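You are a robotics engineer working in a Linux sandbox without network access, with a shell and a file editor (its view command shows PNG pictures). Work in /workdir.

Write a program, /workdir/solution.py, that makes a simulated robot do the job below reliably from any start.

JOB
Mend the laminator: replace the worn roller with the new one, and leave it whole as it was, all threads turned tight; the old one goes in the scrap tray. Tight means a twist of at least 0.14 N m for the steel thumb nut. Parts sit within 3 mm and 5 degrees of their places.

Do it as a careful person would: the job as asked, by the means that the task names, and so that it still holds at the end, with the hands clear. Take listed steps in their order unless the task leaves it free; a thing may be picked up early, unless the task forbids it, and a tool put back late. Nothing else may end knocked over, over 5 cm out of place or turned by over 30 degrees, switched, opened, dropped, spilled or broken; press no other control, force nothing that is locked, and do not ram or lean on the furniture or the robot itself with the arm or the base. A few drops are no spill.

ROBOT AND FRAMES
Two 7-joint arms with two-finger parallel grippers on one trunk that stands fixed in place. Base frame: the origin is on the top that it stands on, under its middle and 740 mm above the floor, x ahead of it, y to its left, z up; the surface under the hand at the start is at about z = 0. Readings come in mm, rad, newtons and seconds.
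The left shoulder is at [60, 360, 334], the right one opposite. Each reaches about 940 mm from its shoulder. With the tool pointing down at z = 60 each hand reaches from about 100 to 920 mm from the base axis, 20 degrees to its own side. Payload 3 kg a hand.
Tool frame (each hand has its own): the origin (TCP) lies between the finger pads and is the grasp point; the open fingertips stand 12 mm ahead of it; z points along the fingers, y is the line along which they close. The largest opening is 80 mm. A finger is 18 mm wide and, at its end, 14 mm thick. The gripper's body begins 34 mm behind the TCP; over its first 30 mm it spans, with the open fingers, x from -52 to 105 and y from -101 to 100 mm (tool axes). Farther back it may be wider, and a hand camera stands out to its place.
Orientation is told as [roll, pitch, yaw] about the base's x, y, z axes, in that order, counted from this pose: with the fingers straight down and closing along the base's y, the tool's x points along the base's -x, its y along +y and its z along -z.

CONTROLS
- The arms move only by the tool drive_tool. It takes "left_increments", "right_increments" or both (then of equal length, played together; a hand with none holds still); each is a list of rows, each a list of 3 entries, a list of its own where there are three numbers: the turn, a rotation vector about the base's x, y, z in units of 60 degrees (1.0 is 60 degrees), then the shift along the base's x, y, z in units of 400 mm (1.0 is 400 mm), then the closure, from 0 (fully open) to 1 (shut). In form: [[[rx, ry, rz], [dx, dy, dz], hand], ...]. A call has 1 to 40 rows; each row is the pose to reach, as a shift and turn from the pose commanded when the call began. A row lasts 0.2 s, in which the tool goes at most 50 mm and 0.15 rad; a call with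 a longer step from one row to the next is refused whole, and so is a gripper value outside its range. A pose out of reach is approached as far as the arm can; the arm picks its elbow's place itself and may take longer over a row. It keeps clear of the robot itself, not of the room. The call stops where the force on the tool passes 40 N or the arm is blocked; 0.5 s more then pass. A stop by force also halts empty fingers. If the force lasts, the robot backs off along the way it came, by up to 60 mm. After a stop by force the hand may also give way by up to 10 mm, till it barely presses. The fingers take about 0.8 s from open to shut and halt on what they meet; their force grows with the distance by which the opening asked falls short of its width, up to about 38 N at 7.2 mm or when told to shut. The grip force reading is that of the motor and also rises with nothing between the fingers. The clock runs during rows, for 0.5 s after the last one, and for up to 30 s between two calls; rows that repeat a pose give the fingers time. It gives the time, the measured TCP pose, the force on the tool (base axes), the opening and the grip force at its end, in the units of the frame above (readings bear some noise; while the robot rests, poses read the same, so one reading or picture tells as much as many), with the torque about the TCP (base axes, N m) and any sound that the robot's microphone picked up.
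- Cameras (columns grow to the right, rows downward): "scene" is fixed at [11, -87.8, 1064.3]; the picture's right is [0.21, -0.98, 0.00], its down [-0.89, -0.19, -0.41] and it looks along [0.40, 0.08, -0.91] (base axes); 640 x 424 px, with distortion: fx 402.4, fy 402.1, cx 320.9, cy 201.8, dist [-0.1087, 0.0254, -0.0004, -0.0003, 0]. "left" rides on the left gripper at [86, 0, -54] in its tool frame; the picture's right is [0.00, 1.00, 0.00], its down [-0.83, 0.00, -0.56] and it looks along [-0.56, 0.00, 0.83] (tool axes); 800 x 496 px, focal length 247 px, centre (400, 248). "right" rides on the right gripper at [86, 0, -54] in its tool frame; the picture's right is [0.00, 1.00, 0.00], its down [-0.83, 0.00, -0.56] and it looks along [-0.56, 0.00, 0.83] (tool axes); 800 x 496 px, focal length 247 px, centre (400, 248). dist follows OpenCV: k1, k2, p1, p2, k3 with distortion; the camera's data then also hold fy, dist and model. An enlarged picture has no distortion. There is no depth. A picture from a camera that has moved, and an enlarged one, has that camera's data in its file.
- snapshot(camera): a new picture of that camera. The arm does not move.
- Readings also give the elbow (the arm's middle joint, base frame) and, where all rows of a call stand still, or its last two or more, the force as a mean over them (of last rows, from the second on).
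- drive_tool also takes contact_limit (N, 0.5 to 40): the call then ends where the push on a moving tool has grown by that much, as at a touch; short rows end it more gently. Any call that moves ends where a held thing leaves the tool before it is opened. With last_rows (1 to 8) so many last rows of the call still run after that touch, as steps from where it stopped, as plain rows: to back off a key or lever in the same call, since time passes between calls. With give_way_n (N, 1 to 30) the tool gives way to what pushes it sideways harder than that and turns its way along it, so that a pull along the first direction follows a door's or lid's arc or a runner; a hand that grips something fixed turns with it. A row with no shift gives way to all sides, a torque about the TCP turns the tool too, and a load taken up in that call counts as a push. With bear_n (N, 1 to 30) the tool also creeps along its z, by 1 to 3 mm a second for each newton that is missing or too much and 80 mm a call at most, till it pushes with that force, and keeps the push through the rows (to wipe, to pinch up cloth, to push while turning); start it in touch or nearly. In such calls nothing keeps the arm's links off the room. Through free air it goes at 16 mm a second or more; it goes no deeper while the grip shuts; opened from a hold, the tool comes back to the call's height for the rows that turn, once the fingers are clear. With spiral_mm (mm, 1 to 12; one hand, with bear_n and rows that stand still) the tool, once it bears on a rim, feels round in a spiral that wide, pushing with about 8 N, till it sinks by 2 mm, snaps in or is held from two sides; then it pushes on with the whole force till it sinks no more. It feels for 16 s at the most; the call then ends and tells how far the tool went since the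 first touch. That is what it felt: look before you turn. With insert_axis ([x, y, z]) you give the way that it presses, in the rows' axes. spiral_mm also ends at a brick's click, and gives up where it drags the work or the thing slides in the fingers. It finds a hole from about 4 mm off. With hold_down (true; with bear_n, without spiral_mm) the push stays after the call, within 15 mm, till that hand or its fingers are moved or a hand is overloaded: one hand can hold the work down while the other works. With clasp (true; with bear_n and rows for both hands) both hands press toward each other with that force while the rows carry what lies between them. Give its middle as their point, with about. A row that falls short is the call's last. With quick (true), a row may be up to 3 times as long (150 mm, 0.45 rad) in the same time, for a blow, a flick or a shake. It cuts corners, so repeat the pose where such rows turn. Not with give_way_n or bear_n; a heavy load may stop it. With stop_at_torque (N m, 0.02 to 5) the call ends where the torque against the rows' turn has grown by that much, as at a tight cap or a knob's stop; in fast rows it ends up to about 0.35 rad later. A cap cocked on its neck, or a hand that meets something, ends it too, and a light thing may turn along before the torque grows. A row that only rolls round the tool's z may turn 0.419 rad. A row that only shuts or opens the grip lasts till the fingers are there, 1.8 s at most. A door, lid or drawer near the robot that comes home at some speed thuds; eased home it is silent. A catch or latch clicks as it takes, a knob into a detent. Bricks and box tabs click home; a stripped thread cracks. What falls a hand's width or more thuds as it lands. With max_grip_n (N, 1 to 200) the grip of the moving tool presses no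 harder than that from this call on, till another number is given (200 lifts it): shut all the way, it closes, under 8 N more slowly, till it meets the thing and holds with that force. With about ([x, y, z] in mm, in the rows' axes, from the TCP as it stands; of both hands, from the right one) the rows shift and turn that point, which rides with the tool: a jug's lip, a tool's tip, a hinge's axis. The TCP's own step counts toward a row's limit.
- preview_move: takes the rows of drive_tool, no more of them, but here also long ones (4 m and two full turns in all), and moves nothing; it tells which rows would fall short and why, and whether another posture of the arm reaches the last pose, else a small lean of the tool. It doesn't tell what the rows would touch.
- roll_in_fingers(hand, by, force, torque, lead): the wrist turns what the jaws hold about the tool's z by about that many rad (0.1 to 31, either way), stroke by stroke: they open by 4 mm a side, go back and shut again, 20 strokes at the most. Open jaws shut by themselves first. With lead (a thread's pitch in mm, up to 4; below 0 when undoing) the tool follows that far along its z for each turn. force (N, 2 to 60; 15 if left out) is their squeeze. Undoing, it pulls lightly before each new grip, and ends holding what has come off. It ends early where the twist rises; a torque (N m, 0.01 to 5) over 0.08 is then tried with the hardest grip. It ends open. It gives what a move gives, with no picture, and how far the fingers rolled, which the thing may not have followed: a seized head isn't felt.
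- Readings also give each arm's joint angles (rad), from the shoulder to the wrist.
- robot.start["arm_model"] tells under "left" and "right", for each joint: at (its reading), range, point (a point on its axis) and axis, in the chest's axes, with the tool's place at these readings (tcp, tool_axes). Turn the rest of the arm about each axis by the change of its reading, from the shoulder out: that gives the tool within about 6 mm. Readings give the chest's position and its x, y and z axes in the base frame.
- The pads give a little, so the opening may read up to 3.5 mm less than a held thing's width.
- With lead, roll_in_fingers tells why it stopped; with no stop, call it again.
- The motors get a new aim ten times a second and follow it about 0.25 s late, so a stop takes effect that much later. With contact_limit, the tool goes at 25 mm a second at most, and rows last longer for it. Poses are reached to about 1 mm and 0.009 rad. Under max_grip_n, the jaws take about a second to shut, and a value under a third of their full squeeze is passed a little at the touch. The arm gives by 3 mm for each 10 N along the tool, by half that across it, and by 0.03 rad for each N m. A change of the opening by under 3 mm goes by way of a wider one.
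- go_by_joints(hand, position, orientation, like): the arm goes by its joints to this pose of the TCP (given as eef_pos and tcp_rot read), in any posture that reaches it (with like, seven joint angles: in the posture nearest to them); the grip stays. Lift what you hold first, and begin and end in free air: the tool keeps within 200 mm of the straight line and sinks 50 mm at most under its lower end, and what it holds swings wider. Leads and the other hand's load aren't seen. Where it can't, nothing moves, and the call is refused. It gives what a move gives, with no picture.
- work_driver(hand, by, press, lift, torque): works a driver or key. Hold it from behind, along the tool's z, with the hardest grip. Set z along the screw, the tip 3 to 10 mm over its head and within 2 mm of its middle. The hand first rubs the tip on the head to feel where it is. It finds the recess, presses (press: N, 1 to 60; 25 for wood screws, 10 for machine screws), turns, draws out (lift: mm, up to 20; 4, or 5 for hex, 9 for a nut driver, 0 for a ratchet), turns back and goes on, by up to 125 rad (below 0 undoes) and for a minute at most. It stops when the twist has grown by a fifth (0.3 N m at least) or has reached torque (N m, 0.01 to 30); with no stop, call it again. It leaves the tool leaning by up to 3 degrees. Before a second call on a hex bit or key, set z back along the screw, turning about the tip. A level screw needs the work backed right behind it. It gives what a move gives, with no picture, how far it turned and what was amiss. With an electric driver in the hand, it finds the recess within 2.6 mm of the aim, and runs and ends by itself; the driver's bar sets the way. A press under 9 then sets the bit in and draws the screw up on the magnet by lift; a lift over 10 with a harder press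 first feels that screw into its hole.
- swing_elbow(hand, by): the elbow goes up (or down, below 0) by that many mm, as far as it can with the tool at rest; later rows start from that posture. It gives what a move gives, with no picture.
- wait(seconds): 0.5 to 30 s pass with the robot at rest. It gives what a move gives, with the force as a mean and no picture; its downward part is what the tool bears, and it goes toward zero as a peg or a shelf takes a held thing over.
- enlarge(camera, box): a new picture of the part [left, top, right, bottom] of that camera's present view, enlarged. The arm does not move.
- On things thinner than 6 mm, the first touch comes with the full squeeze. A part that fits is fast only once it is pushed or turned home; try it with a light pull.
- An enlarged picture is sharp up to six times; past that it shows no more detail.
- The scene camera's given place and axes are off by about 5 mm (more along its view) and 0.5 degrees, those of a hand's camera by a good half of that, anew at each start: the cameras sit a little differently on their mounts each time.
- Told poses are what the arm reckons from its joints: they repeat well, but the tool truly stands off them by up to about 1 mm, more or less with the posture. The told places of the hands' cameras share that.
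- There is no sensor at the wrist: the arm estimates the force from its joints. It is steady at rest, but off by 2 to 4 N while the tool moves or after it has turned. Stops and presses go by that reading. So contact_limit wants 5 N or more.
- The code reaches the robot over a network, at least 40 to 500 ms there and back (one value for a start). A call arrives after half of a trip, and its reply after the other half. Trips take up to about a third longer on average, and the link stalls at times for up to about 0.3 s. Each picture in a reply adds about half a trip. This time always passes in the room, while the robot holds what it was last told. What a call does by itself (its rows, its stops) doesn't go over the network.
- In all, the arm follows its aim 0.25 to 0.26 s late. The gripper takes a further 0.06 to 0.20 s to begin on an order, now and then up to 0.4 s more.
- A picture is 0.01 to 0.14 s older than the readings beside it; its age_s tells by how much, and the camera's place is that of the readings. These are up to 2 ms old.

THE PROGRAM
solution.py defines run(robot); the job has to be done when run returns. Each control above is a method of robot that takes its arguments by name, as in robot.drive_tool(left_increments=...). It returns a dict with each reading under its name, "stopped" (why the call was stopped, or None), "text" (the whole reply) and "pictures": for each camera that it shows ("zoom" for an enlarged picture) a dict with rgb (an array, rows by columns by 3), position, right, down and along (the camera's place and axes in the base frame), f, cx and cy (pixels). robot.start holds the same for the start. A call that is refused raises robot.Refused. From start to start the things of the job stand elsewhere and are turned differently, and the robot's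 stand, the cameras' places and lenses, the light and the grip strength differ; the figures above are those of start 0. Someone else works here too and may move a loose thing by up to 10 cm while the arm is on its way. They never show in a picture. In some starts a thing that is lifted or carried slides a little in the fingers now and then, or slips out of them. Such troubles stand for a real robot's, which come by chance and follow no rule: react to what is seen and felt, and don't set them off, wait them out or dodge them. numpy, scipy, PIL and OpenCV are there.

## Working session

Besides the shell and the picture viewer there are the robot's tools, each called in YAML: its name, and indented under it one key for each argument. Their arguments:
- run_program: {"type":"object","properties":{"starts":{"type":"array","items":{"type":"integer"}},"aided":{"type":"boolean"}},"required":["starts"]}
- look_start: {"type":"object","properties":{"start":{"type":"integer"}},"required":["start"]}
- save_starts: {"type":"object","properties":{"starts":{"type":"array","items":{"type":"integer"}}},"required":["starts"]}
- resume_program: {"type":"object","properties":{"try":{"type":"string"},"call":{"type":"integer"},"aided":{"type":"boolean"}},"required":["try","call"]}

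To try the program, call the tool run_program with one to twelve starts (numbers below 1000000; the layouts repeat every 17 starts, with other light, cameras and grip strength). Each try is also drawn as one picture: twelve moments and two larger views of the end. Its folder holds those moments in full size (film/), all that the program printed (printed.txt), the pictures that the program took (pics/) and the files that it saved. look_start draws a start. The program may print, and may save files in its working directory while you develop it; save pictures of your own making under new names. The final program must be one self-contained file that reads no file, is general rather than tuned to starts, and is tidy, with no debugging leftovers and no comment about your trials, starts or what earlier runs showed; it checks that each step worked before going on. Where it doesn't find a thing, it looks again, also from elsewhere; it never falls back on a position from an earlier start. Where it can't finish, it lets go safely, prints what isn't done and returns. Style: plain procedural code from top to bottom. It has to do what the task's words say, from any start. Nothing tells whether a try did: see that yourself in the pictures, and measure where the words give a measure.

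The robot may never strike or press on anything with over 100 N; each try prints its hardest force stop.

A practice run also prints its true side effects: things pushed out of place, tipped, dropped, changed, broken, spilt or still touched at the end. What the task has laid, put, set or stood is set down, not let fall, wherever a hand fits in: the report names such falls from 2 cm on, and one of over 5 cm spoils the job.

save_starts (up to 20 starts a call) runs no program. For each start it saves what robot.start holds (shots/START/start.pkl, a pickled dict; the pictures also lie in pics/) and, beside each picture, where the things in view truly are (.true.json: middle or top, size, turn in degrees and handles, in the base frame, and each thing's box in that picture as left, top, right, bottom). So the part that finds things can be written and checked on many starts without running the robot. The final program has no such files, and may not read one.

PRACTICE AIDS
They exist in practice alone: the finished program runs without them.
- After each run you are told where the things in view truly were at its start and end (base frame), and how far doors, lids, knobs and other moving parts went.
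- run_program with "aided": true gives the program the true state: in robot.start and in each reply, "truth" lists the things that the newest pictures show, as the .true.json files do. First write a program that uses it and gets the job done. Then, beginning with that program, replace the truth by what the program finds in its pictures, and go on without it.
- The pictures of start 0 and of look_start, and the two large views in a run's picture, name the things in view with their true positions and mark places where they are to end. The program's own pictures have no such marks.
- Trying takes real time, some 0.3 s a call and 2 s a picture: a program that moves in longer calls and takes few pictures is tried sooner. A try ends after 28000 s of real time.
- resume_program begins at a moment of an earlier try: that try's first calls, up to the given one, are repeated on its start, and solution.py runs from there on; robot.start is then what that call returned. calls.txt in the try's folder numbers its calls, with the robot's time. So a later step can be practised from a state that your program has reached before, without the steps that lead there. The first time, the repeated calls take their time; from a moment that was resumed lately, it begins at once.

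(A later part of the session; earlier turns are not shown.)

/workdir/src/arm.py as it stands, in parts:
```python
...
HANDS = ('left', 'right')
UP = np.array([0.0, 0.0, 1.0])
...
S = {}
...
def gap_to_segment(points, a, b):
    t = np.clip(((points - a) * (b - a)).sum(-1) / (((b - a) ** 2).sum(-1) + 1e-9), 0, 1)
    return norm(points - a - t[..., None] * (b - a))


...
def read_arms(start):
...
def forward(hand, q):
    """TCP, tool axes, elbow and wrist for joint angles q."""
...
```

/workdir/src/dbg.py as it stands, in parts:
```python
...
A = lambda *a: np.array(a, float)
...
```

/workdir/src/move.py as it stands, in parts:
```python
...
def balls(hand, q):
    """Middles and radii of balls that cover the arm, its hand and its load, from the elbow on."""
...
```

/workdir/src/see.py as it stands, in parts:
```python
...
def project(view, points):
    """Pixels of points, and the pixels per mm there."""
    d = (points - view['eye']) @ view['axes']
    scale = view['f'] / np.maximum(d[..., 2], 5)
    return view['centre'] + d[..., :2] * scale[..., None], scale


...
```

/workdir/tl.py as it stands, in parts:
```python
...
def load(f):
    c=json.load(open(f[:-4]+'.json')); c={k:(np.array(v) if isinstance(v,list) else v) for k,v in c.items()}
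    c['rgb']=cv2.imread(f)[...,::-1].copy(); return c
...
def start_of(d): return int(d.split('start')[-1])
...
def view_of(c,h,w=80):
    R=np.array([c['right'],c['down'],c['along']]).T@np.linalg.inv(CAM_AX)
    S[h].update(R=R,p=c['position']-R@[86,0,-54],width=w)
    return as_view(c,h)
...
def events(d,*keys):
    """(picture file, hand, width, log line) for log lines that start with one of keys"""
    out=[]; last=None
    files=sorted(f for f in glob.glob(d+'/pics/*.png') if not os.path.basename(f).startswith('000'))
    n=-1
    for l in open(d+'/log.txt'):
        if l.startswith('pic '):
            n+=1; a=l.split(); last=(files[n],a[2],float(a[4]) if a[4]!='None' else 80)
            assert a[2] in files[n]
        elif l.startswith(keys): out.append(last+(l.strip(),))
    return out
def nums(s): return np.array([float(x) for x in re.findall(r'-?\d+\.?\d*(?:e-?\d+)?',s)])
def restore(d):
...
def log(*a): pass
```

```bash
cd /workdir && cat > t15.py <<'E'
from tl import *
ims=[]
for d,t in (('runs/024_start0',A(237,21,15)),('runs/024_start26',A(394,-141,9)),('runs/024_start28',A(306,-70,117))):
    restore(d)
    ev=events(d,'on stud','TROUBLE')
    fs=sorted(glob.glob(d+'/pics/*.png'))
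    n0={'runs/024_start0':262,'runs/024_start26':342,'runs/024_start28':292}[d]
    k=0
    for f in fs:
        n=int(os.path.basename(f)[:3])
        if n<n0 or 'scene' in f: continue
        h='left' if 'left' in f else 'right'
        c=load(f); v=view_of(c,h)
        u,s=project(v,t)
        if not(30<u[0]<770 and 30<u[1]<466): continue
        r=int(s*28)+2
        im=cv2.getRectSubPix(c['rgb'][...,::-1].copy(),(2*r,2*r),tuple(map(float,u)))
        im=cv2.resize(im,(260,260),interpolation=cv2.INTER_CUBIC); cv2.putText(im,f[-13:]+' %.2f'%s,(3,12),0,.45,(0,255,255))
        ims.append(im); k+=1
        if k==6: break
    while len(ims)%6: ims.append(0*ims[0])
cv2.imwrite('v/a.png',np.vstack([np.hstack(ims[i:i+6]) for i in range(0,len(ims),6)]))
E
python3 t15.py
```

```text
(no output)
```

View /workdir/v/a.png

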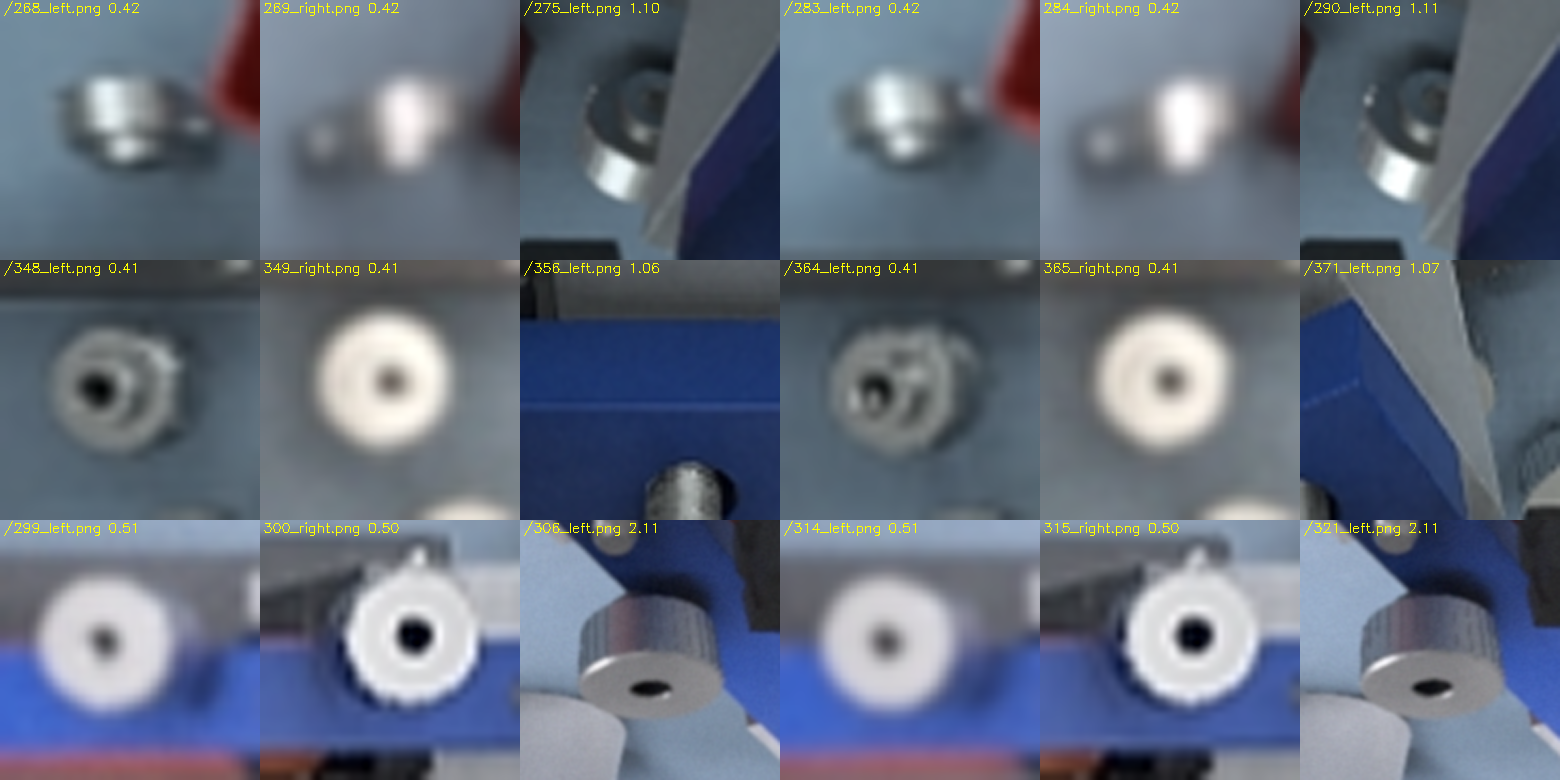

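```bash
cd /workdir && grep -n -E "^(REFUSED|TROUBLE|STEP|hop)" runs/024_start18/log.txt | cut -c1-220 | sed -n 45,130p; grep -n -i "refus" runs/024_start18/calls.txt | head; tail -5 runs/024_start18/calls.txt | cut -c1-300; grep -c REFUSED runs/02[34]*/log.txt
```

```text
94:hop right [ 390.62 -294.99  534.35] [ 0.05 -0.44  0.1   1.95  0.04  1.96 -0.67] dq 0.01 None 330.7
95:hop right [ 400. -330.  520.] [ 0.04 -0.29  0.02  1.86  0.04  2.12  0.07] dq 0.01 None 332.8
101:STEP second nut bench [0.24 0.33] [0. 0.] left
102:hop left [399.71 145.39 440.2 ] [ 0.36 -0.29  0.17  2.06  0.05  1.68  0.28] dq 0.01 None 339.0
103:hop left [294.79 -19.29 370.15] [ 0.67 -0.3   0.32  2.27  0.07  1.24  0.5 ] dq 0.01 None 340.6
104:hop left [318.85 -27.97 174.  ] [ 0.95  0.02  0.03  2.5  -0.    0.61  0.46] dq 0.09 None 342.5
125:hop left [175.86 -94.3  127.65] [ 1.07  0.21  0.24  2.38 -0.04  0.74  1.25] dq 0.02 None 589.3
126:hop left [ 248.25 -152.46   86.8 ] [ 1.13  0.41  0.09  2.23 -0.08  0.5   0.23] dq 0.02 None 591.7
136:hop left [369.87 -43.78 278.43] [ 0.83 -0.01  0.11  2.21 -0.08  1.03  0.13] dq 0.08 None 606.7
137:hop left [400.41 120.7  439.44] [ 0.57 -0.41  0.09  2.2  -0.1   1.42  0.05] dq 0.01 None 608.5
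138:hop left [418.08 229.16 474.72] [ 0.43 -0.35 -0.05  2.03 -0.04  1.77  0.09] dq 0.01 None 610.1
139:hop left [400. 330. 520.] [ 0.28 -0.29 -0.18  1.86  0.01  2.12  0.13] dq 0.02 None 611.7
146:STEP bar bench [0.76 0.4 ] [0. 0.] right
147:hop right [ 418.41 -207.65  442.3 ] [ 0.21 -0.35  0.21  2.11 -0.04  1.66 -0.44] dq 0.01 None 619.4
148:hop right [379.27 -83.45 376.44] [ 0.4  -0.42  0.38  2.37 -0.13  1.2  -0.95] dq 0.01 None 621.3
149:hop right [318.93  60.95 174.  ] [ 0.74  0.1   0.28  2.41 -0.05  0.64 -0.52] dq 0.07 None 623.2
154:hop right [245.64 -87.51 207.02] [ 0.81 -0.38  0.2   2.78  0.03  0.9   0.51] dq 0.02 None 635.6
155:hop right [ 414.35 -216.     86.  ] [ 0.39  0.09 -0.    2.78 -0.01  0.26  0.4 ] dq 0.06 None 637.5
165:hop right [ 476.15 -236.68  193.46] [ 0.35 -0.03 -0.06  2.47 -0.    0.88  0.3 ] dq 0.02 None 652.7
166:hop right [ 475.3  -276.85  348.01] [ 0.31 -0.16 -0.12  2.16  0.01  1.5   0.21] dq 0.04 None 654.6
167:hop right [ 400. -330.  520.] [ 0.28 -0.29 -0.18  1.86  0.01  2.12  0.13] dq 0.06 None 656.5
175:STEP worn roller tray [1.22 0.64] [9.85 8.11] right
176:hop right [ 405.49 -204.02  454.24] [ 0.48 -0.35 -0.08  2.08  0.05  1.73 -0.32] dq 0.03 None 665.2
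177:hop right [358.98 -85.1  398.06] [ 0.74 -0.41 -0.04  2.31  0.09  1.35 -0.76] dq 0.03 None 667.0
178:hop right [360.43   0.87 292.9 ] [ 0.92 -0.13 -0.04  2.3  -0.    1.08 -0.61] dq 0.01 None 669.2
179:hop right [318.92  70.95 174.  ] [ 1.1   0.16 -0.05  2.29 -0.09  0.82 -0.46] dq 0.01 None 670.8
184:hop right [389.25 206.99 213.11] [ 1.02  0.4  -0.    1.86  0.2   0.79  0.09] dq 0.02 None 683.9
185:REFUSED right [1.   0.4  0.02 1.86 0.19 0.79 0.09] [ 1.24  0.78  0.05  1.5  -0.01  1.    0.23]
186:hop right [323.42 260.99 157.25] [1.12 0.59 0.04 1.68 0.09 0.89 0.16] dq 0.01 None 685.6
187:REFUSED right [1.11 0.59 0.05 1.68 0.07 0.89 0.17] [ 1.24  0.78  0.05  1.5  -0.01  1.    0.23]
188:hop right [287.91 281.53 128.13] [1.17 0.68 0.05 1.59 0.03 0.95 0.2 ] dq 0.01 None 687.3
189:REFUSED right [1.17 0.68 0.06 1.59 0.02 0.94 0.2 ] [ 1.24  0.78  0.05  1.5  -0.01  1.    0.23]
190:hop right [269.15 290.4  112.8 ] [1.21 0.73 0.06 1.55 0.01 0.97 0.21] dq 0.01 None 688.8
191:REFUSED right [1.2  0.73 0.06 1.55 0.   0.97 0.22] [ 1.24  0.78  0.05  1.5  -0.01  1.    0.23]
192:hop right [259.63 294.54 105.11] [ 1.22  0.76  0.06  1.52 -0.01  0.99  0.22] dq 0.01 None 690.4
193:REFUSED right [ 1.22  0.75  0.06  1.52 -0.01  0.99  0.23] [ 1.24  0.78  0.05  1.5  -0.01  1.    0.23]
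194:REFUSED right [ 1.22  0.75  0.06  1.52 -0.01  0.99  0.23] [ 1.24  0.78  0.05  1.5  -0.01  1.    0.23]
195:hop right [255.41 295.89 101.1 ] [ 1.23  0.77  0.06  1.51 -0.01  0.99  0.23] dq 0.00 None 692.5
196:REFUSED right [ 1.22  0.76  0.06  1.51 -0.02  0.99  0.23] [ 1.24  0.78  0.05  1.5  -0.01  1.    0.23]
197:hop right [253.54 296.54  99.48] [ 1.23  0.77  0.06  1.51 -0.01  1.    0.23] dq 0.01 None 693.9
198:REFUSED right [ 1.23  0.77  0.06  1.51 -0.02  0.99  0.23] [ 1.24  0.78  0.05  1.5  -0.01  1.    0.23]
199:REFUSED right [ 1.23  0.77  0.06  1.51 -0.02  0.99  0.23] [ 1.23  0.77  0.06  1.51 -0.01  1.    0.23]
200:hop right [252.46 296.59  99.83] [ 1.23  0.77  0.06  1.51 -0.02  0.99  0.23] dq 0.01 None 695.7
201:REFUSED right [ 1.23  0.76  0.06  1.52 -0.02  0.99  0.23] [ 1.23  0.77  0.06  1.51 -0.01  1.    0.23]
202:REFUSED right [ 1.23  0.76  0.06  1.52 -0.02  0.99  0.23] [ 1.24  0.78  0.05  1.5  -0.01  1.    0.23]
203:REFUSED right [ 1.23  0.76  0.06  1.52 -0.02  0.99  0.23] [ 1.23  0.77  0.06  1.51 -0.01  1.    0.23]
204:REFUSED right [ 1.23  0.76  0.06  1.52 -0.02  0.99  0.23] [ 1.23  0.77  0.06  1.51 -0.02  0.99  0.23]
205:REFUSED right [ 1.23  0.76  0.06  1.52 -0.02  0.99  0.23] [ 1.23  0.77  0.06  1.52 -0.02  0.99  0.23]
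206:hop right [251.67 296.12 100.73] [ 1.23  0.76  0.06  1.52 -0.02  0.99  0.23] dq 0.01 None 698.7
207:REFUSED right [ 1.23  0.76  0.06  1.52 -0.02  0.99  0.23] [ 1.23  0.77  0.06  1.52 -0.02  0.99  0.23]
208:REFUSED right [ 1.23  0.76  0.06  1.52 -0.02  0.99  0.23] [ 1.24  0.78  0.05  1.5  -0.01  1.    0.23]
209:REFUSED right [ 1.23  0.76  0.06  1.52 -0.02  0.99  0.23] [ 1.23  0.77  0.06  1.51 -0.01  0.99  0.23]
210:REFUSED right [ 1.23  0.76  0.06  1.52 -0.02  0.99  0.23] [ 1.23  0.77  0.06  1.52 -0.02  0.99  0.23]
211:REFUSED right [ 1.23  0.76  0.06  1.52 -0.02  0.99  0.23] [ 1.23  0.77  0.06  1.52 -0.02  0.99  0.23]
212:REFUSED right [ 1.23  0.76  0.06  1.52 -0.02  0.99  0.23] [ 1.23  0.76  0.06  1.52 -0.02  0.99  0.23]
213:REFUSED right [ 1.23  0.76  0.06  1.52 -0.02  0.99  0.23] [ 1.24  0.78  0.05  1.5  -0.01  1.    0.23]
214:REFUSED right [ 1.23  0.76  0.06  1.52 -0.02  0.99  0.23] [ 1.23  0.77  0.06  1.51 -0.01  0.99  0.23]
215:REFUSED right [ 1.23  0.76  0.06  1.52 -0.02  0.99  0.23] [ 1.23  0.77  0.06  1.52 -0.02  0.99  0.23]
216:REFUSED right [ 1.23  0.76  0.06  1.52 -0.02  0.99  0.23] [ 1.23  0.77  0.06  1.52 -0.02  0.99  0.23]
217:REFUSED right [ 1.23  0.76  0.06  1.52 -0.02  0.99  0.23] [ 1.23  0.76  0.06  1.52 -0.02  0.99  0.23]
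219:TROUBLE the right arm found no clear way |T roller [152, 13, 19] y87.0 t0 z[0.0, 38.0]; pressu [424, -216, 7] y180.0 t0 z[0.0, 14.0]; steel  [444, 130, 9] y-75.0 t0 z[0.0, 17.0]; steel  [240, -141, 9] y37.0 t0 z[0.0,
220:hop right [371.36 291.89 173.86] [ 1.32  0.71 -0.2   1.47 -0.03  0.96  0.21] dq 0.02 None 708.5
221:hop right [418.14 160.91 193.31] [0.85 0.41 0.11 1.89 0.04 0.83 0.04] dq 0.00 None 710.3
222:hop right [410.32  26.68 204.21] [ 0.39  0.11  0.42  2.32  0.12  0.71 -0.13] dq 0.03 None 712.1
223:hop right [ 375.71 -137.48  163.8 ] [-0.07 -0.19  0.73  2.74  0.19  0.59 -0.3 ] dq 0.03 None 714.0
224:hop right [ 439.65 -320.     93.  ] [-0.12  0.1   0.21  2.69 -0.02  0.5   0.11] dq 0.01 None 716.0
234:hop right [ 484.65 -325.43  208.18] [-0.06 -0.03  0.14  2.41  0.02  1.04  0.08] dq 0.05 None 730.7
235:hop right [ 473.48 -325.92  358.49] [-0.01 -0.16  0.08  2.13  0.03  1.58  0.07] dq 0.01 None 732.5
236:hop right [ 400. -330.  520.] [ 0.04 -0.29  0.02  1.86  0.04  2.12  0.07] dq 0.01 None 734.2
245:STEP worn roller tray [7.5  0.81] [9.85 8.11] right
246:hop right [ 471.73 -321.04  359.24] [ 0.1  -0.16 -0.03  2.14  0.05  1.58  0.06] dq 0.06 None 744.9
247:hop right [ 481.26 -316.35  209.12] [ 0.17 -0.04 -0.08  2.42  0.05  1.04  0.06] dq 0.12 None 746.7
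248:hop right [ 437.78 -322.61   94.  ] [ 0.23  0.09 -0.13  2.7   0.05  0.5   0.05] dq 0.02 None 748.5
257:hop right [ 332.36 -189.29  174.67] [ 0.65 -0.3  -0.1   2.82 -0.02  0.82 -0.6 ] dq 0.02 None 761.9
258:hop right [328.37 -22.2  175.17] [ 0.75 -0.03  0.16  2.53 -0.04  0.75 -0.19] dq 0.02 None 763.5
259:hop right [213.21 157.03 165.75] [ 0.84  0.25  0.43  2.25 -0.05  0.68  0.22] dq 0.01 None 765.1
260:hop right [233.35 238.78 142.94] [ 0.99  0.51  0.3   1.88 -0.08  0.84  0.25] dq 0.01 None 766.8
261:REFUSED right [ 0.98  0.52  0.32  1.88 -0.09  0.83  0.26] [ 1.14  0.78  0.18  1.51 -0.11  0.99  0.28]
262:hop right [242.85 270.97 121.66] [ 1.06  0.65  0.25  1.69 -0.1   0.91  0.27] dq 0.01 None 768.5
263:REFUSED right [ 1.05  0.65  0.26  1.69 -0.11  0.92  0.27] [ 1.14  0.78  0.18  1.51 -0.11  0.99  0.28]
264:hop right [247.15 285.55 109.86] [ 1.09  0.72  0.22  1.6  -0.11  0.96  0.28] dq 0.02 None 770.0
265:REFUSED right [ 1.07  0.72  0.24  1.6  -0.13  0.95  0.29] [ 1.14  0.78  0.18  1.51 -0.11  0.99  0.28]
266:REFUSED right [ 1.07  0.72  0.24  1.6  -0.13  0.95  0.29] [ 1.11  0.75  0.21  1.55 -0.12  0.97  0.28]
267:hop right [247.98 289.67 107.75] [ 1.09  0.74  0.23  1.58 -0.13  0.96  0.29] dq 0.01 None 771.8
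268:REFUSED right [ 1.08  0.74  0.24  1.58 -0.13  0.96  0.29] [ 1.11  0.75  0.21  1.55 -0.12  0.97  0.28]
269:REFUSED right [ 1.08  0.74  0.24  1.58 -0.13  0.96  0.29] [ 1.14  0.78  0.18  1.51 -0.11  0.99  0.28]
387 1167.5 s snapshot
388 1170.2 s go_by_joints
389 1171.9 s go_by_joints
390 1173.8 s go_by_joints
391 1175.2 s wait
runs/023_start0/log.txt:0
runs/023_start18/log.txt:0
runs/023_start26/log.txt:0
runs/023_start28/log.txt:0
runs/024_start0/log.txt:0
runs/024_start18/log.txt:150
runs/024_start26/log.txt:0
runs/024_start28/log.txt:0
```

```bash
cd /workdir && ls -la --time-style=full-iso runs/024_start0/solution.py runs/024_start*/log.txt runs/023_start*/log.txt runs/023_start0/solution.py runs/022_start17/log.txt runs/022_start25/log.txt runs/021_start0/calls.txt src/*.py solution.py; sed -n 1,400p runs/024_start0/calls.txt | cut -c1-110 | sed -n 1,60p
```

```text
-rw-r--r-- 1 agent agent  7580 1970-01-01 00:00:00.000000000 +0000 runs/021_start0/calls.txt
-rw-r--r-- 1 agent agent 15126 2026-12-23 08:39:08.821265407 +0000 runs/023_start0/log.txt
-rw-r--r-- 1 agent agent 53490 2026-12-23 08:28:33.975169774 +0000 runs/023_start0/solution.py
-rw-r--r-- 1 agent agent 15521 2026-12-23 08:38:21.965267511 +0000 runs/023_start18/log.txt
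-rw-r--r-- 1 agent agent 16136 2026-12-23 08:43:57.049252463 +0000 runs/023_start26/log.txt
-rw-r--r-- 1 agent agent 14677 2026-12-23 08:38:33.765266981 +0000 runs/023_start28/log.txt
-rw-r--r-- 1 agent agent 42281 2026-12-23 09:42:22.685095029 +0000 runs/024_start0/log.txt
-rw-r--r-- 1 agent agent 54061 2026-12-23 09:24:10.613121279 +0000 runs/024_start0/solution.py
-rw-r--r-- 1 agent agent 65988 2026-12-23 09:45:29.281086649 +0000 runs/024_start18/log.txt
-rw-r--r-- 1 agent agent 53514 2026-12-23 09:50:59.633071813 +0000 runs/024_start26/log.txt
-rw-r--r-- 1 agent agent 46266 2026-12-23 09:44:33.197089168 +0000 runs/024_start28/log.txt
-rw-r--r-- 1 agent agent 54061 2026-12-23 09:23:33.365922510 +0000 solution.py
-rw-r--r-- 1 agent agent  5141 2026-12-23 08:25:46.012698291 +0000 src/arm.py
-rw-r--r-- 1 agent agent  3134 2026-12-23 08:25:46.013174666 +0000 src/dbg.py
-rw-r--r-- 1 agent agent  8862 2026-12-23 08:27:13.115232177 +0000 src/move.py
-rw-r--r-- 1 agent agent 10229 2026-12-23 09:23:33.353532290 +0000 src/see.py
-rw-r--r-- 1 agent agent  8667 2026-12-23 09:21:30.952323743 +0000 src/survey.py
-rw-r--r-- 1 agent agent 18028 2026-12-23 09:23:33.354002991 +0000 src/task.py
1 1.1 s drive_tool
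2 2.9 s go_by_joints
3 4.2 s go_by_joints
4 5.0 s drive_tool
5 6.6 s go_by_joints
6 8.1 s go_by_joints
7 8.2 s snapshot
8 8.4 s snapshot
9 8.6 s snapshot
10 8.8 s snapshot
11 14.9 s go_by_joints
12 16.2 s go_by_joints
13 17.8 s go_by_joints
14 17.9 s snapshot
15 20.1 s go_by_joints
16 22.0 s go_by_joints
17 22.1 s snapshot
18 24.3 s go_by_joints
19 26.2 s go_by_joints
20 26.3 s snapshot
21 29.0 s go_by_joints
22 31.2 s go_by_joints
23 33.5 s go_by_joints
24 35.8 s go_by_joints
25 35.9 s snapshot
26 42.8 s go_by_joints
27 44.4 s go_by_joints
28 45.9 s go_by_joints
29 47.7 s go_by_joints
30 49.2 s go_by_joints
31 50.6 s go_by_joints
32 50.7 s snapshot
33 53.0 s go_by_joints
34 54.8 s go_by_joints
35 54.9 s snapshot
36 57.1 s go_by_joints
37 58.9 s go_by_joints
38 59.0 s snapshot
39 61.7 s go_by_joints
40 64.1 s go_by_joints
41 66.4 s go_by_joints
42 68.8 s go_by_joints
43 68.9 s snapshot
44 74.1 s go_by_joints
45 75.5 s go_by_joints
46 77.0 s go_by_joints
47 77.1 s snapshot
48 77.3 s snapshot
49 83.0 s go_by_joints
50 84.6 s go_by_joints
51 86.3 s go_by_joints
52 87.7 s drive_tool
53 90.3 s drive_tool
54 90.4 s snapshot
55 91.7 s drive_tool
56 164.6 s roll_in_fingers
57 164.8 s snapshot
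58 166.6 s drive_tool
59 241.4 s roll_in_fingers
60 241.5 s snapshotls: cannot access 'runs/022_start17/log.txt': No such file or directory
ls: cannot access 'runs/022_start25/log.txt': No such file or directory
```

```bash
cd /workdir && cat > t16.py <<'E'
from tl import *
d='runs/024_start18'; restore(d)
S['left']['q']=A(0.28,-0.29,-0.18,1.86,0.01,2.12,0.13)
L=open(d+'/log.txt').read().split('\n')
def parts(h,q):
    q=q[None]; m,r=balls(h,q); other=HANDS[h=='left']; far=S[other]['shoulder']
    th,tr_=balls(other,S[other]['q'][None])
    g1=gap_to_segment(m[0],far*[1,1,0],far)-r
    g2=gap_to_segment(m[0],far,th[0,0])-r
    g3=(cdist(m[0],th[0])-tr_).min(1)-r
    g4=gap_to_segment(m[0],0*UP,A(-20,0,1000))-r
    return 'base %.0f(%d) upper %.0f(%d) moving %.0f(%d) post %.0f'%(g1.min(),g1.argmin(),g2.min(),g2.argmin(),g3.min(),g3.argmin(),g4.min())
seen=set()
for l in L:
    if l.startswith('REFUSED'):
        n=nums(l); 
        k=tuple(n[7:14].round(1))
        if k in seen: continue
        seen.add(k)
        p,R=forward('right',n[7:14])[:2]
        print(n[7:14],p,R[:,0],parts('right',n[7:14]))
print()
for l in L[184:210]+L[258:275]:
    if l.startswith('hop right'):
        q=nums(l)[3:10]; print(q,parts('right',q))
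E
python3 t16.py
```

```text
[ 1.24  0.78  0.05  1.5  -0.01  1.    0.23] [252.57 297.21  96.64] [-0.49 -0.86  0.14] base 100(13) upper 154(4) moving 170(5) post 108
[ 1.23  0.77  0.06  1.51 -0.01  1.    0.23] [252.33 295.61  99.67] [-0.49 -0.86  0.14] base 100(13) upper 156(4) moving 167(5) post 110
[ 1.14  0.78  0.18  1.51 -0.11  0.99  0.28] [248.67 298.9   98.95] [-0.48 -0.87  0.13] base 96(13) upper 157(4) moving 170(5) post 125
[ 1.11  0.75  0.21  1.55 -0.12  0.97  0.28] [248.12 294.77 106.61] [-0.48 -0.87  0.12] base 96(13) upper 160(15) moving 162(5) post 132
[ 1.09  0.74  0.23  1.57 -0.13  0.96  0.29] [247.94 291.62 107.57] [-0.48 -0.87  0.12] base 97(13) upper 160(15) moving 160(5) post 134

[1.12 0.59 0.04 1.68 0.09 0.89 0.16] base 181(13) upper 201(15) moving 76(5) post 148
[1.17 0.68 0.05 1.59 0.03 0.95 0.2 ] base 145(13) upper 182(15) moving 113(5) post 131
[1.21 0.73 0.06 1.55 0.01 0.97 0.21] base 112(13) upper 167(15) moving 147(5) post 117
[ 1.22  0.76  0.06  1.52 -0.01  0.99  0.22] base 107(13) upper 162(4) moving 160(5) post 113
[ 1.23  0.77  0.06  1.51 -0.01  0.99  0.23] base 100(13) upper 156(4) moving 166(5) post 110
[ 1.23  0.77  0.06  1.51 -0.01  1.    0.23] base 100(13) upper 156(4) moving 167(5) post 110
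[ 1.23  0.77  0.06  1.51 -0.02  0.99  0.23] base 101(13) upper 156(4) moving 167(5) post 110
[ 1.23  0.76  0.06  1.52 -0.02  0.99  0.23] base 101(13) upper 156(4) moving 164(5) post 111
[ 0.84  0.25  0.43  2.25 -0.05  0.68  0.22] base 158(13) upper 177(15) moving 182(5) post 140
[ 0.99  0.51  0.3   1.88 -0.08  0.84  0.25] base 110(13) upper 144(15) moving 139(5) post 142
[ 1.06  0.65  0.25  1.69 -0.1   0.91  0.27] base 97(13) upper 147(15) moving 147(5) post 135
[ 1.09  0.72  0.22  1.6  -0.11  0.96  0.28] base 100(13) upper 162(15) moving 157(5) post 135
[ 1.09  0.74  0.23  1.58 -0.13  0.96  0.29] base 96(13) upper 162(15) moving 164(5) post 134
[ 1.08  0.74  0.24  1.58 -0.13  0.96  0.29] base 97(13) upper 162(15) moving 162(5) post 136
```

```bash
cd /workdir && cat > t16.py <<'E'
from tl import *
res=[]
for d in sorted(glob.glob('runs/02[34]_*')):
    read_arms(pickle.load(open(f'shots/{start_of(d)%17}/start.pkl','rb')))
    for l in open(d+'/log.txt'):
        if l.startswith(('hop','glide')):
            h=l.split()[1]
            qs=[nums(x) for x in re.findall(r'\[[^\[\]]*\]',l)]
            q=[x for x in qs if len(x)==7][0]
            m,r=balls(h,q[None])
            for b in HANDS:
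                f=S[b]['shoulder']*[1,1,0]
                g=gap_to_segment(m[0],f,f+110*UP)-r
                res.append((g.min(),h==b,d,g.argmin(),l[:100].strip()))
for own in (True,False):
    for r in sorted(x for x in res if x[1]==own)[:6]: print(r)
E
python3 t16.py; cat t10.py
```

```text
(np.float64(183.56938707256077), True, 'runs/024_start26', np.int64(10), 'glide right [ 256.53 -497.71   22.  ] -> [ 256.5 -497.9   21.5] F [-0.4 -0.1  1.2] w 50.0 [ 0.03  0.')
(np.float64(184.67617278739615), True, 'runs/024_start26', np.int64(10), 'glide right None -> [ 256.7 -497.8   21.7] F [-0.63  0.32  0.87] w 33.6 [ 0.03  0.37 -0.56  2.72  0.')
(np.float64(198.6916876272279), True, 'runs/024_start26', np.int64(10), 'glide right [ 256.7 -497.8   93.7] -> [ 255.9 -497.7   94.1] F [-1.4  0.3 -3.9] w 33.6 [ 0.08  0.04')
(np.float64(202.42336268440397), True, 'runs/024_start26', np.int64(10), 'glide right [ 256.53 -497.71   94.  ] -> [ 256.6 -498.1   94.6] F [2.  0.1 0.1] w 50.0 [-0.03  0.02')
(np.float64(206.74280737769575), True, 'runs/024_start26', np.int64(10), 'hop right [ 260.89 -500.05   94.  ] [ 0.11  0.05 -0.74  2.76  0.1   0.99 -0.  ] dq 0.14 None 1239.2')
(np.float64(239.64586290550528), True, 'runs/024_start26', np.int64(13), 'glide left None -> [358.9 248.8  21.8] F [-2.16 -0.24  1.23] w 33.4 [-1.38 -0.74  2.03  2.72  1.48')
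(np.float64(103.2920339541765), False, 'runs/024_start18', np.int64(13), 'hop right [253.73 297.68  97.67] [ 1.24  0.77  0.06  1.51 -0.02  0.99  0.2 ] dq 0.01 None 860.5')
(np.float64(106.07632717723922), False, 'runs/024_start18', np.int64(13), 'hop right [251.9  298.74  98.62] [ 1.21  0.78  0.09  1.5  -0.03  1.    0.22] dq 0.01 None 952.9')
(np.float64(106.61115865697579), False, 'runs/024_start18', np.int64(13), 'hop right [250.93 294.09 103.18] [ 1.22  0.76  0.08  1.52 -0.02  1.    0.25] dq 0.02 None 1033.0')
(np.float64(107.88130242073157), False, 'runs/024_start18', np.int64(13), 'hop right [253.42 298.78 100.09] [ 1.21  0.78  0.09  1.49 -0.03  1.01  0.22] dq 0.01 None 951.5')
(np.float64(108.0152207697), False, 'runs/024_start18', np.int64(13), 'hop right [247.98 289.67 107.75] [ 1.09  0.74  0.23  1.58 -0.13  0.96  0.29] dq 0.01 None 771.8')
(np.float64(108.19731719432707), False, 'runs/024_start18', np.int64(13), 'hop right [250.92 294.84 102.54] [ 1.21  0.76  0.09  1.52 -0.03  1.    0.26] dq 0.00 None 1035.7')
# offline feasibility of all layouts with true positions
exec(open('tl.py').read())
def log(*a): pass
for s in range(17):
    L=LAY[s]; read_arms(pickle.load(open(f'shots/{s}/start.pkl','rb'))); t0=time.time()
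    mid=true_room(L); Ht=S['heights'].copy()
    S['frame']=dict(kind=MACHINE,p=mid+101*UP,R=rot_z(-np.pi/2))
    along, across = np.abs(np.moveaxis((MAP - mid) @ S['frame']['R'], -1, 0))[:2]
    m=(along<135)&(across<55); Ht[m]=np.select([along > 122, across < 18, (across < 41) & (along > 62)], [0, 125, 90], 0.0)[m]; Ht[Ht==36]=0
    set_room(Ht)
    for h in HANDS:
        S[h]['frame']=S['frame']; S[h]['q']=A(0,0,0,1.5,0,1.5,0)
    for h in HANDS:
        q,c,_=goal_postures(h,[(A(400,330*np.sign(S[h]['shoulder'][1]),520),tool_axes(0,.55),None,0)]); S[h]['q']=q[c.argmin()]
    S['tray']=dict(new_thing('tray',TRAY),p=A(*L['scrap'][0]),R=rot_z(rad(L['scrap'][1])))
    new=dict(new_thing('new',ROLLER,-26*UP),p=A(*L['roller'][0]),R=rot_z(rad(L['roller'][1])))
    worn=new_thing('worn',WORN,-26*UP,True); bar=new_thing('bar',BAR,0*UP,True); nuts=[new_thing('n',NUT,t-8.5*UP,True) for t in NUT_TOPS]
    S['things']=[S['tray'],new,worn,bar]+nuts
    f=lambda t,P:'%4.0f%4.0f'%tuple(plain_cost(h,t,P) for h in HANDS)
    g=grip_goals(new,new['p'],new['R'],[ROLLER['grip']]+ROLLER['other_grips'])
    best=[]
    for h in HANDS:
        q,c,k=goal_postures(h,g[0]); best.append((c.min().round(),g[1][k[c.argmin()]][1]) if len(c) else None)
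    print(s,'nuts',*[f(n,[seat_pose('left',n)]) for n in nuts],'bar',f(bar,[seat_pose('left',bar)]),'seat',f(worn,[seat_pose('left',worn)]),'tray',f(worn,tray_poses()),'new',f(new,[(new['p'],new['R'])]),[(float(b[0]),b[1]) if b else None for b in best] if min(plain_cost(h,new,[(new['p'],new['R'])]) for h in HANDS)>8 else '','%.0fs'%(time.time()-t0))
```

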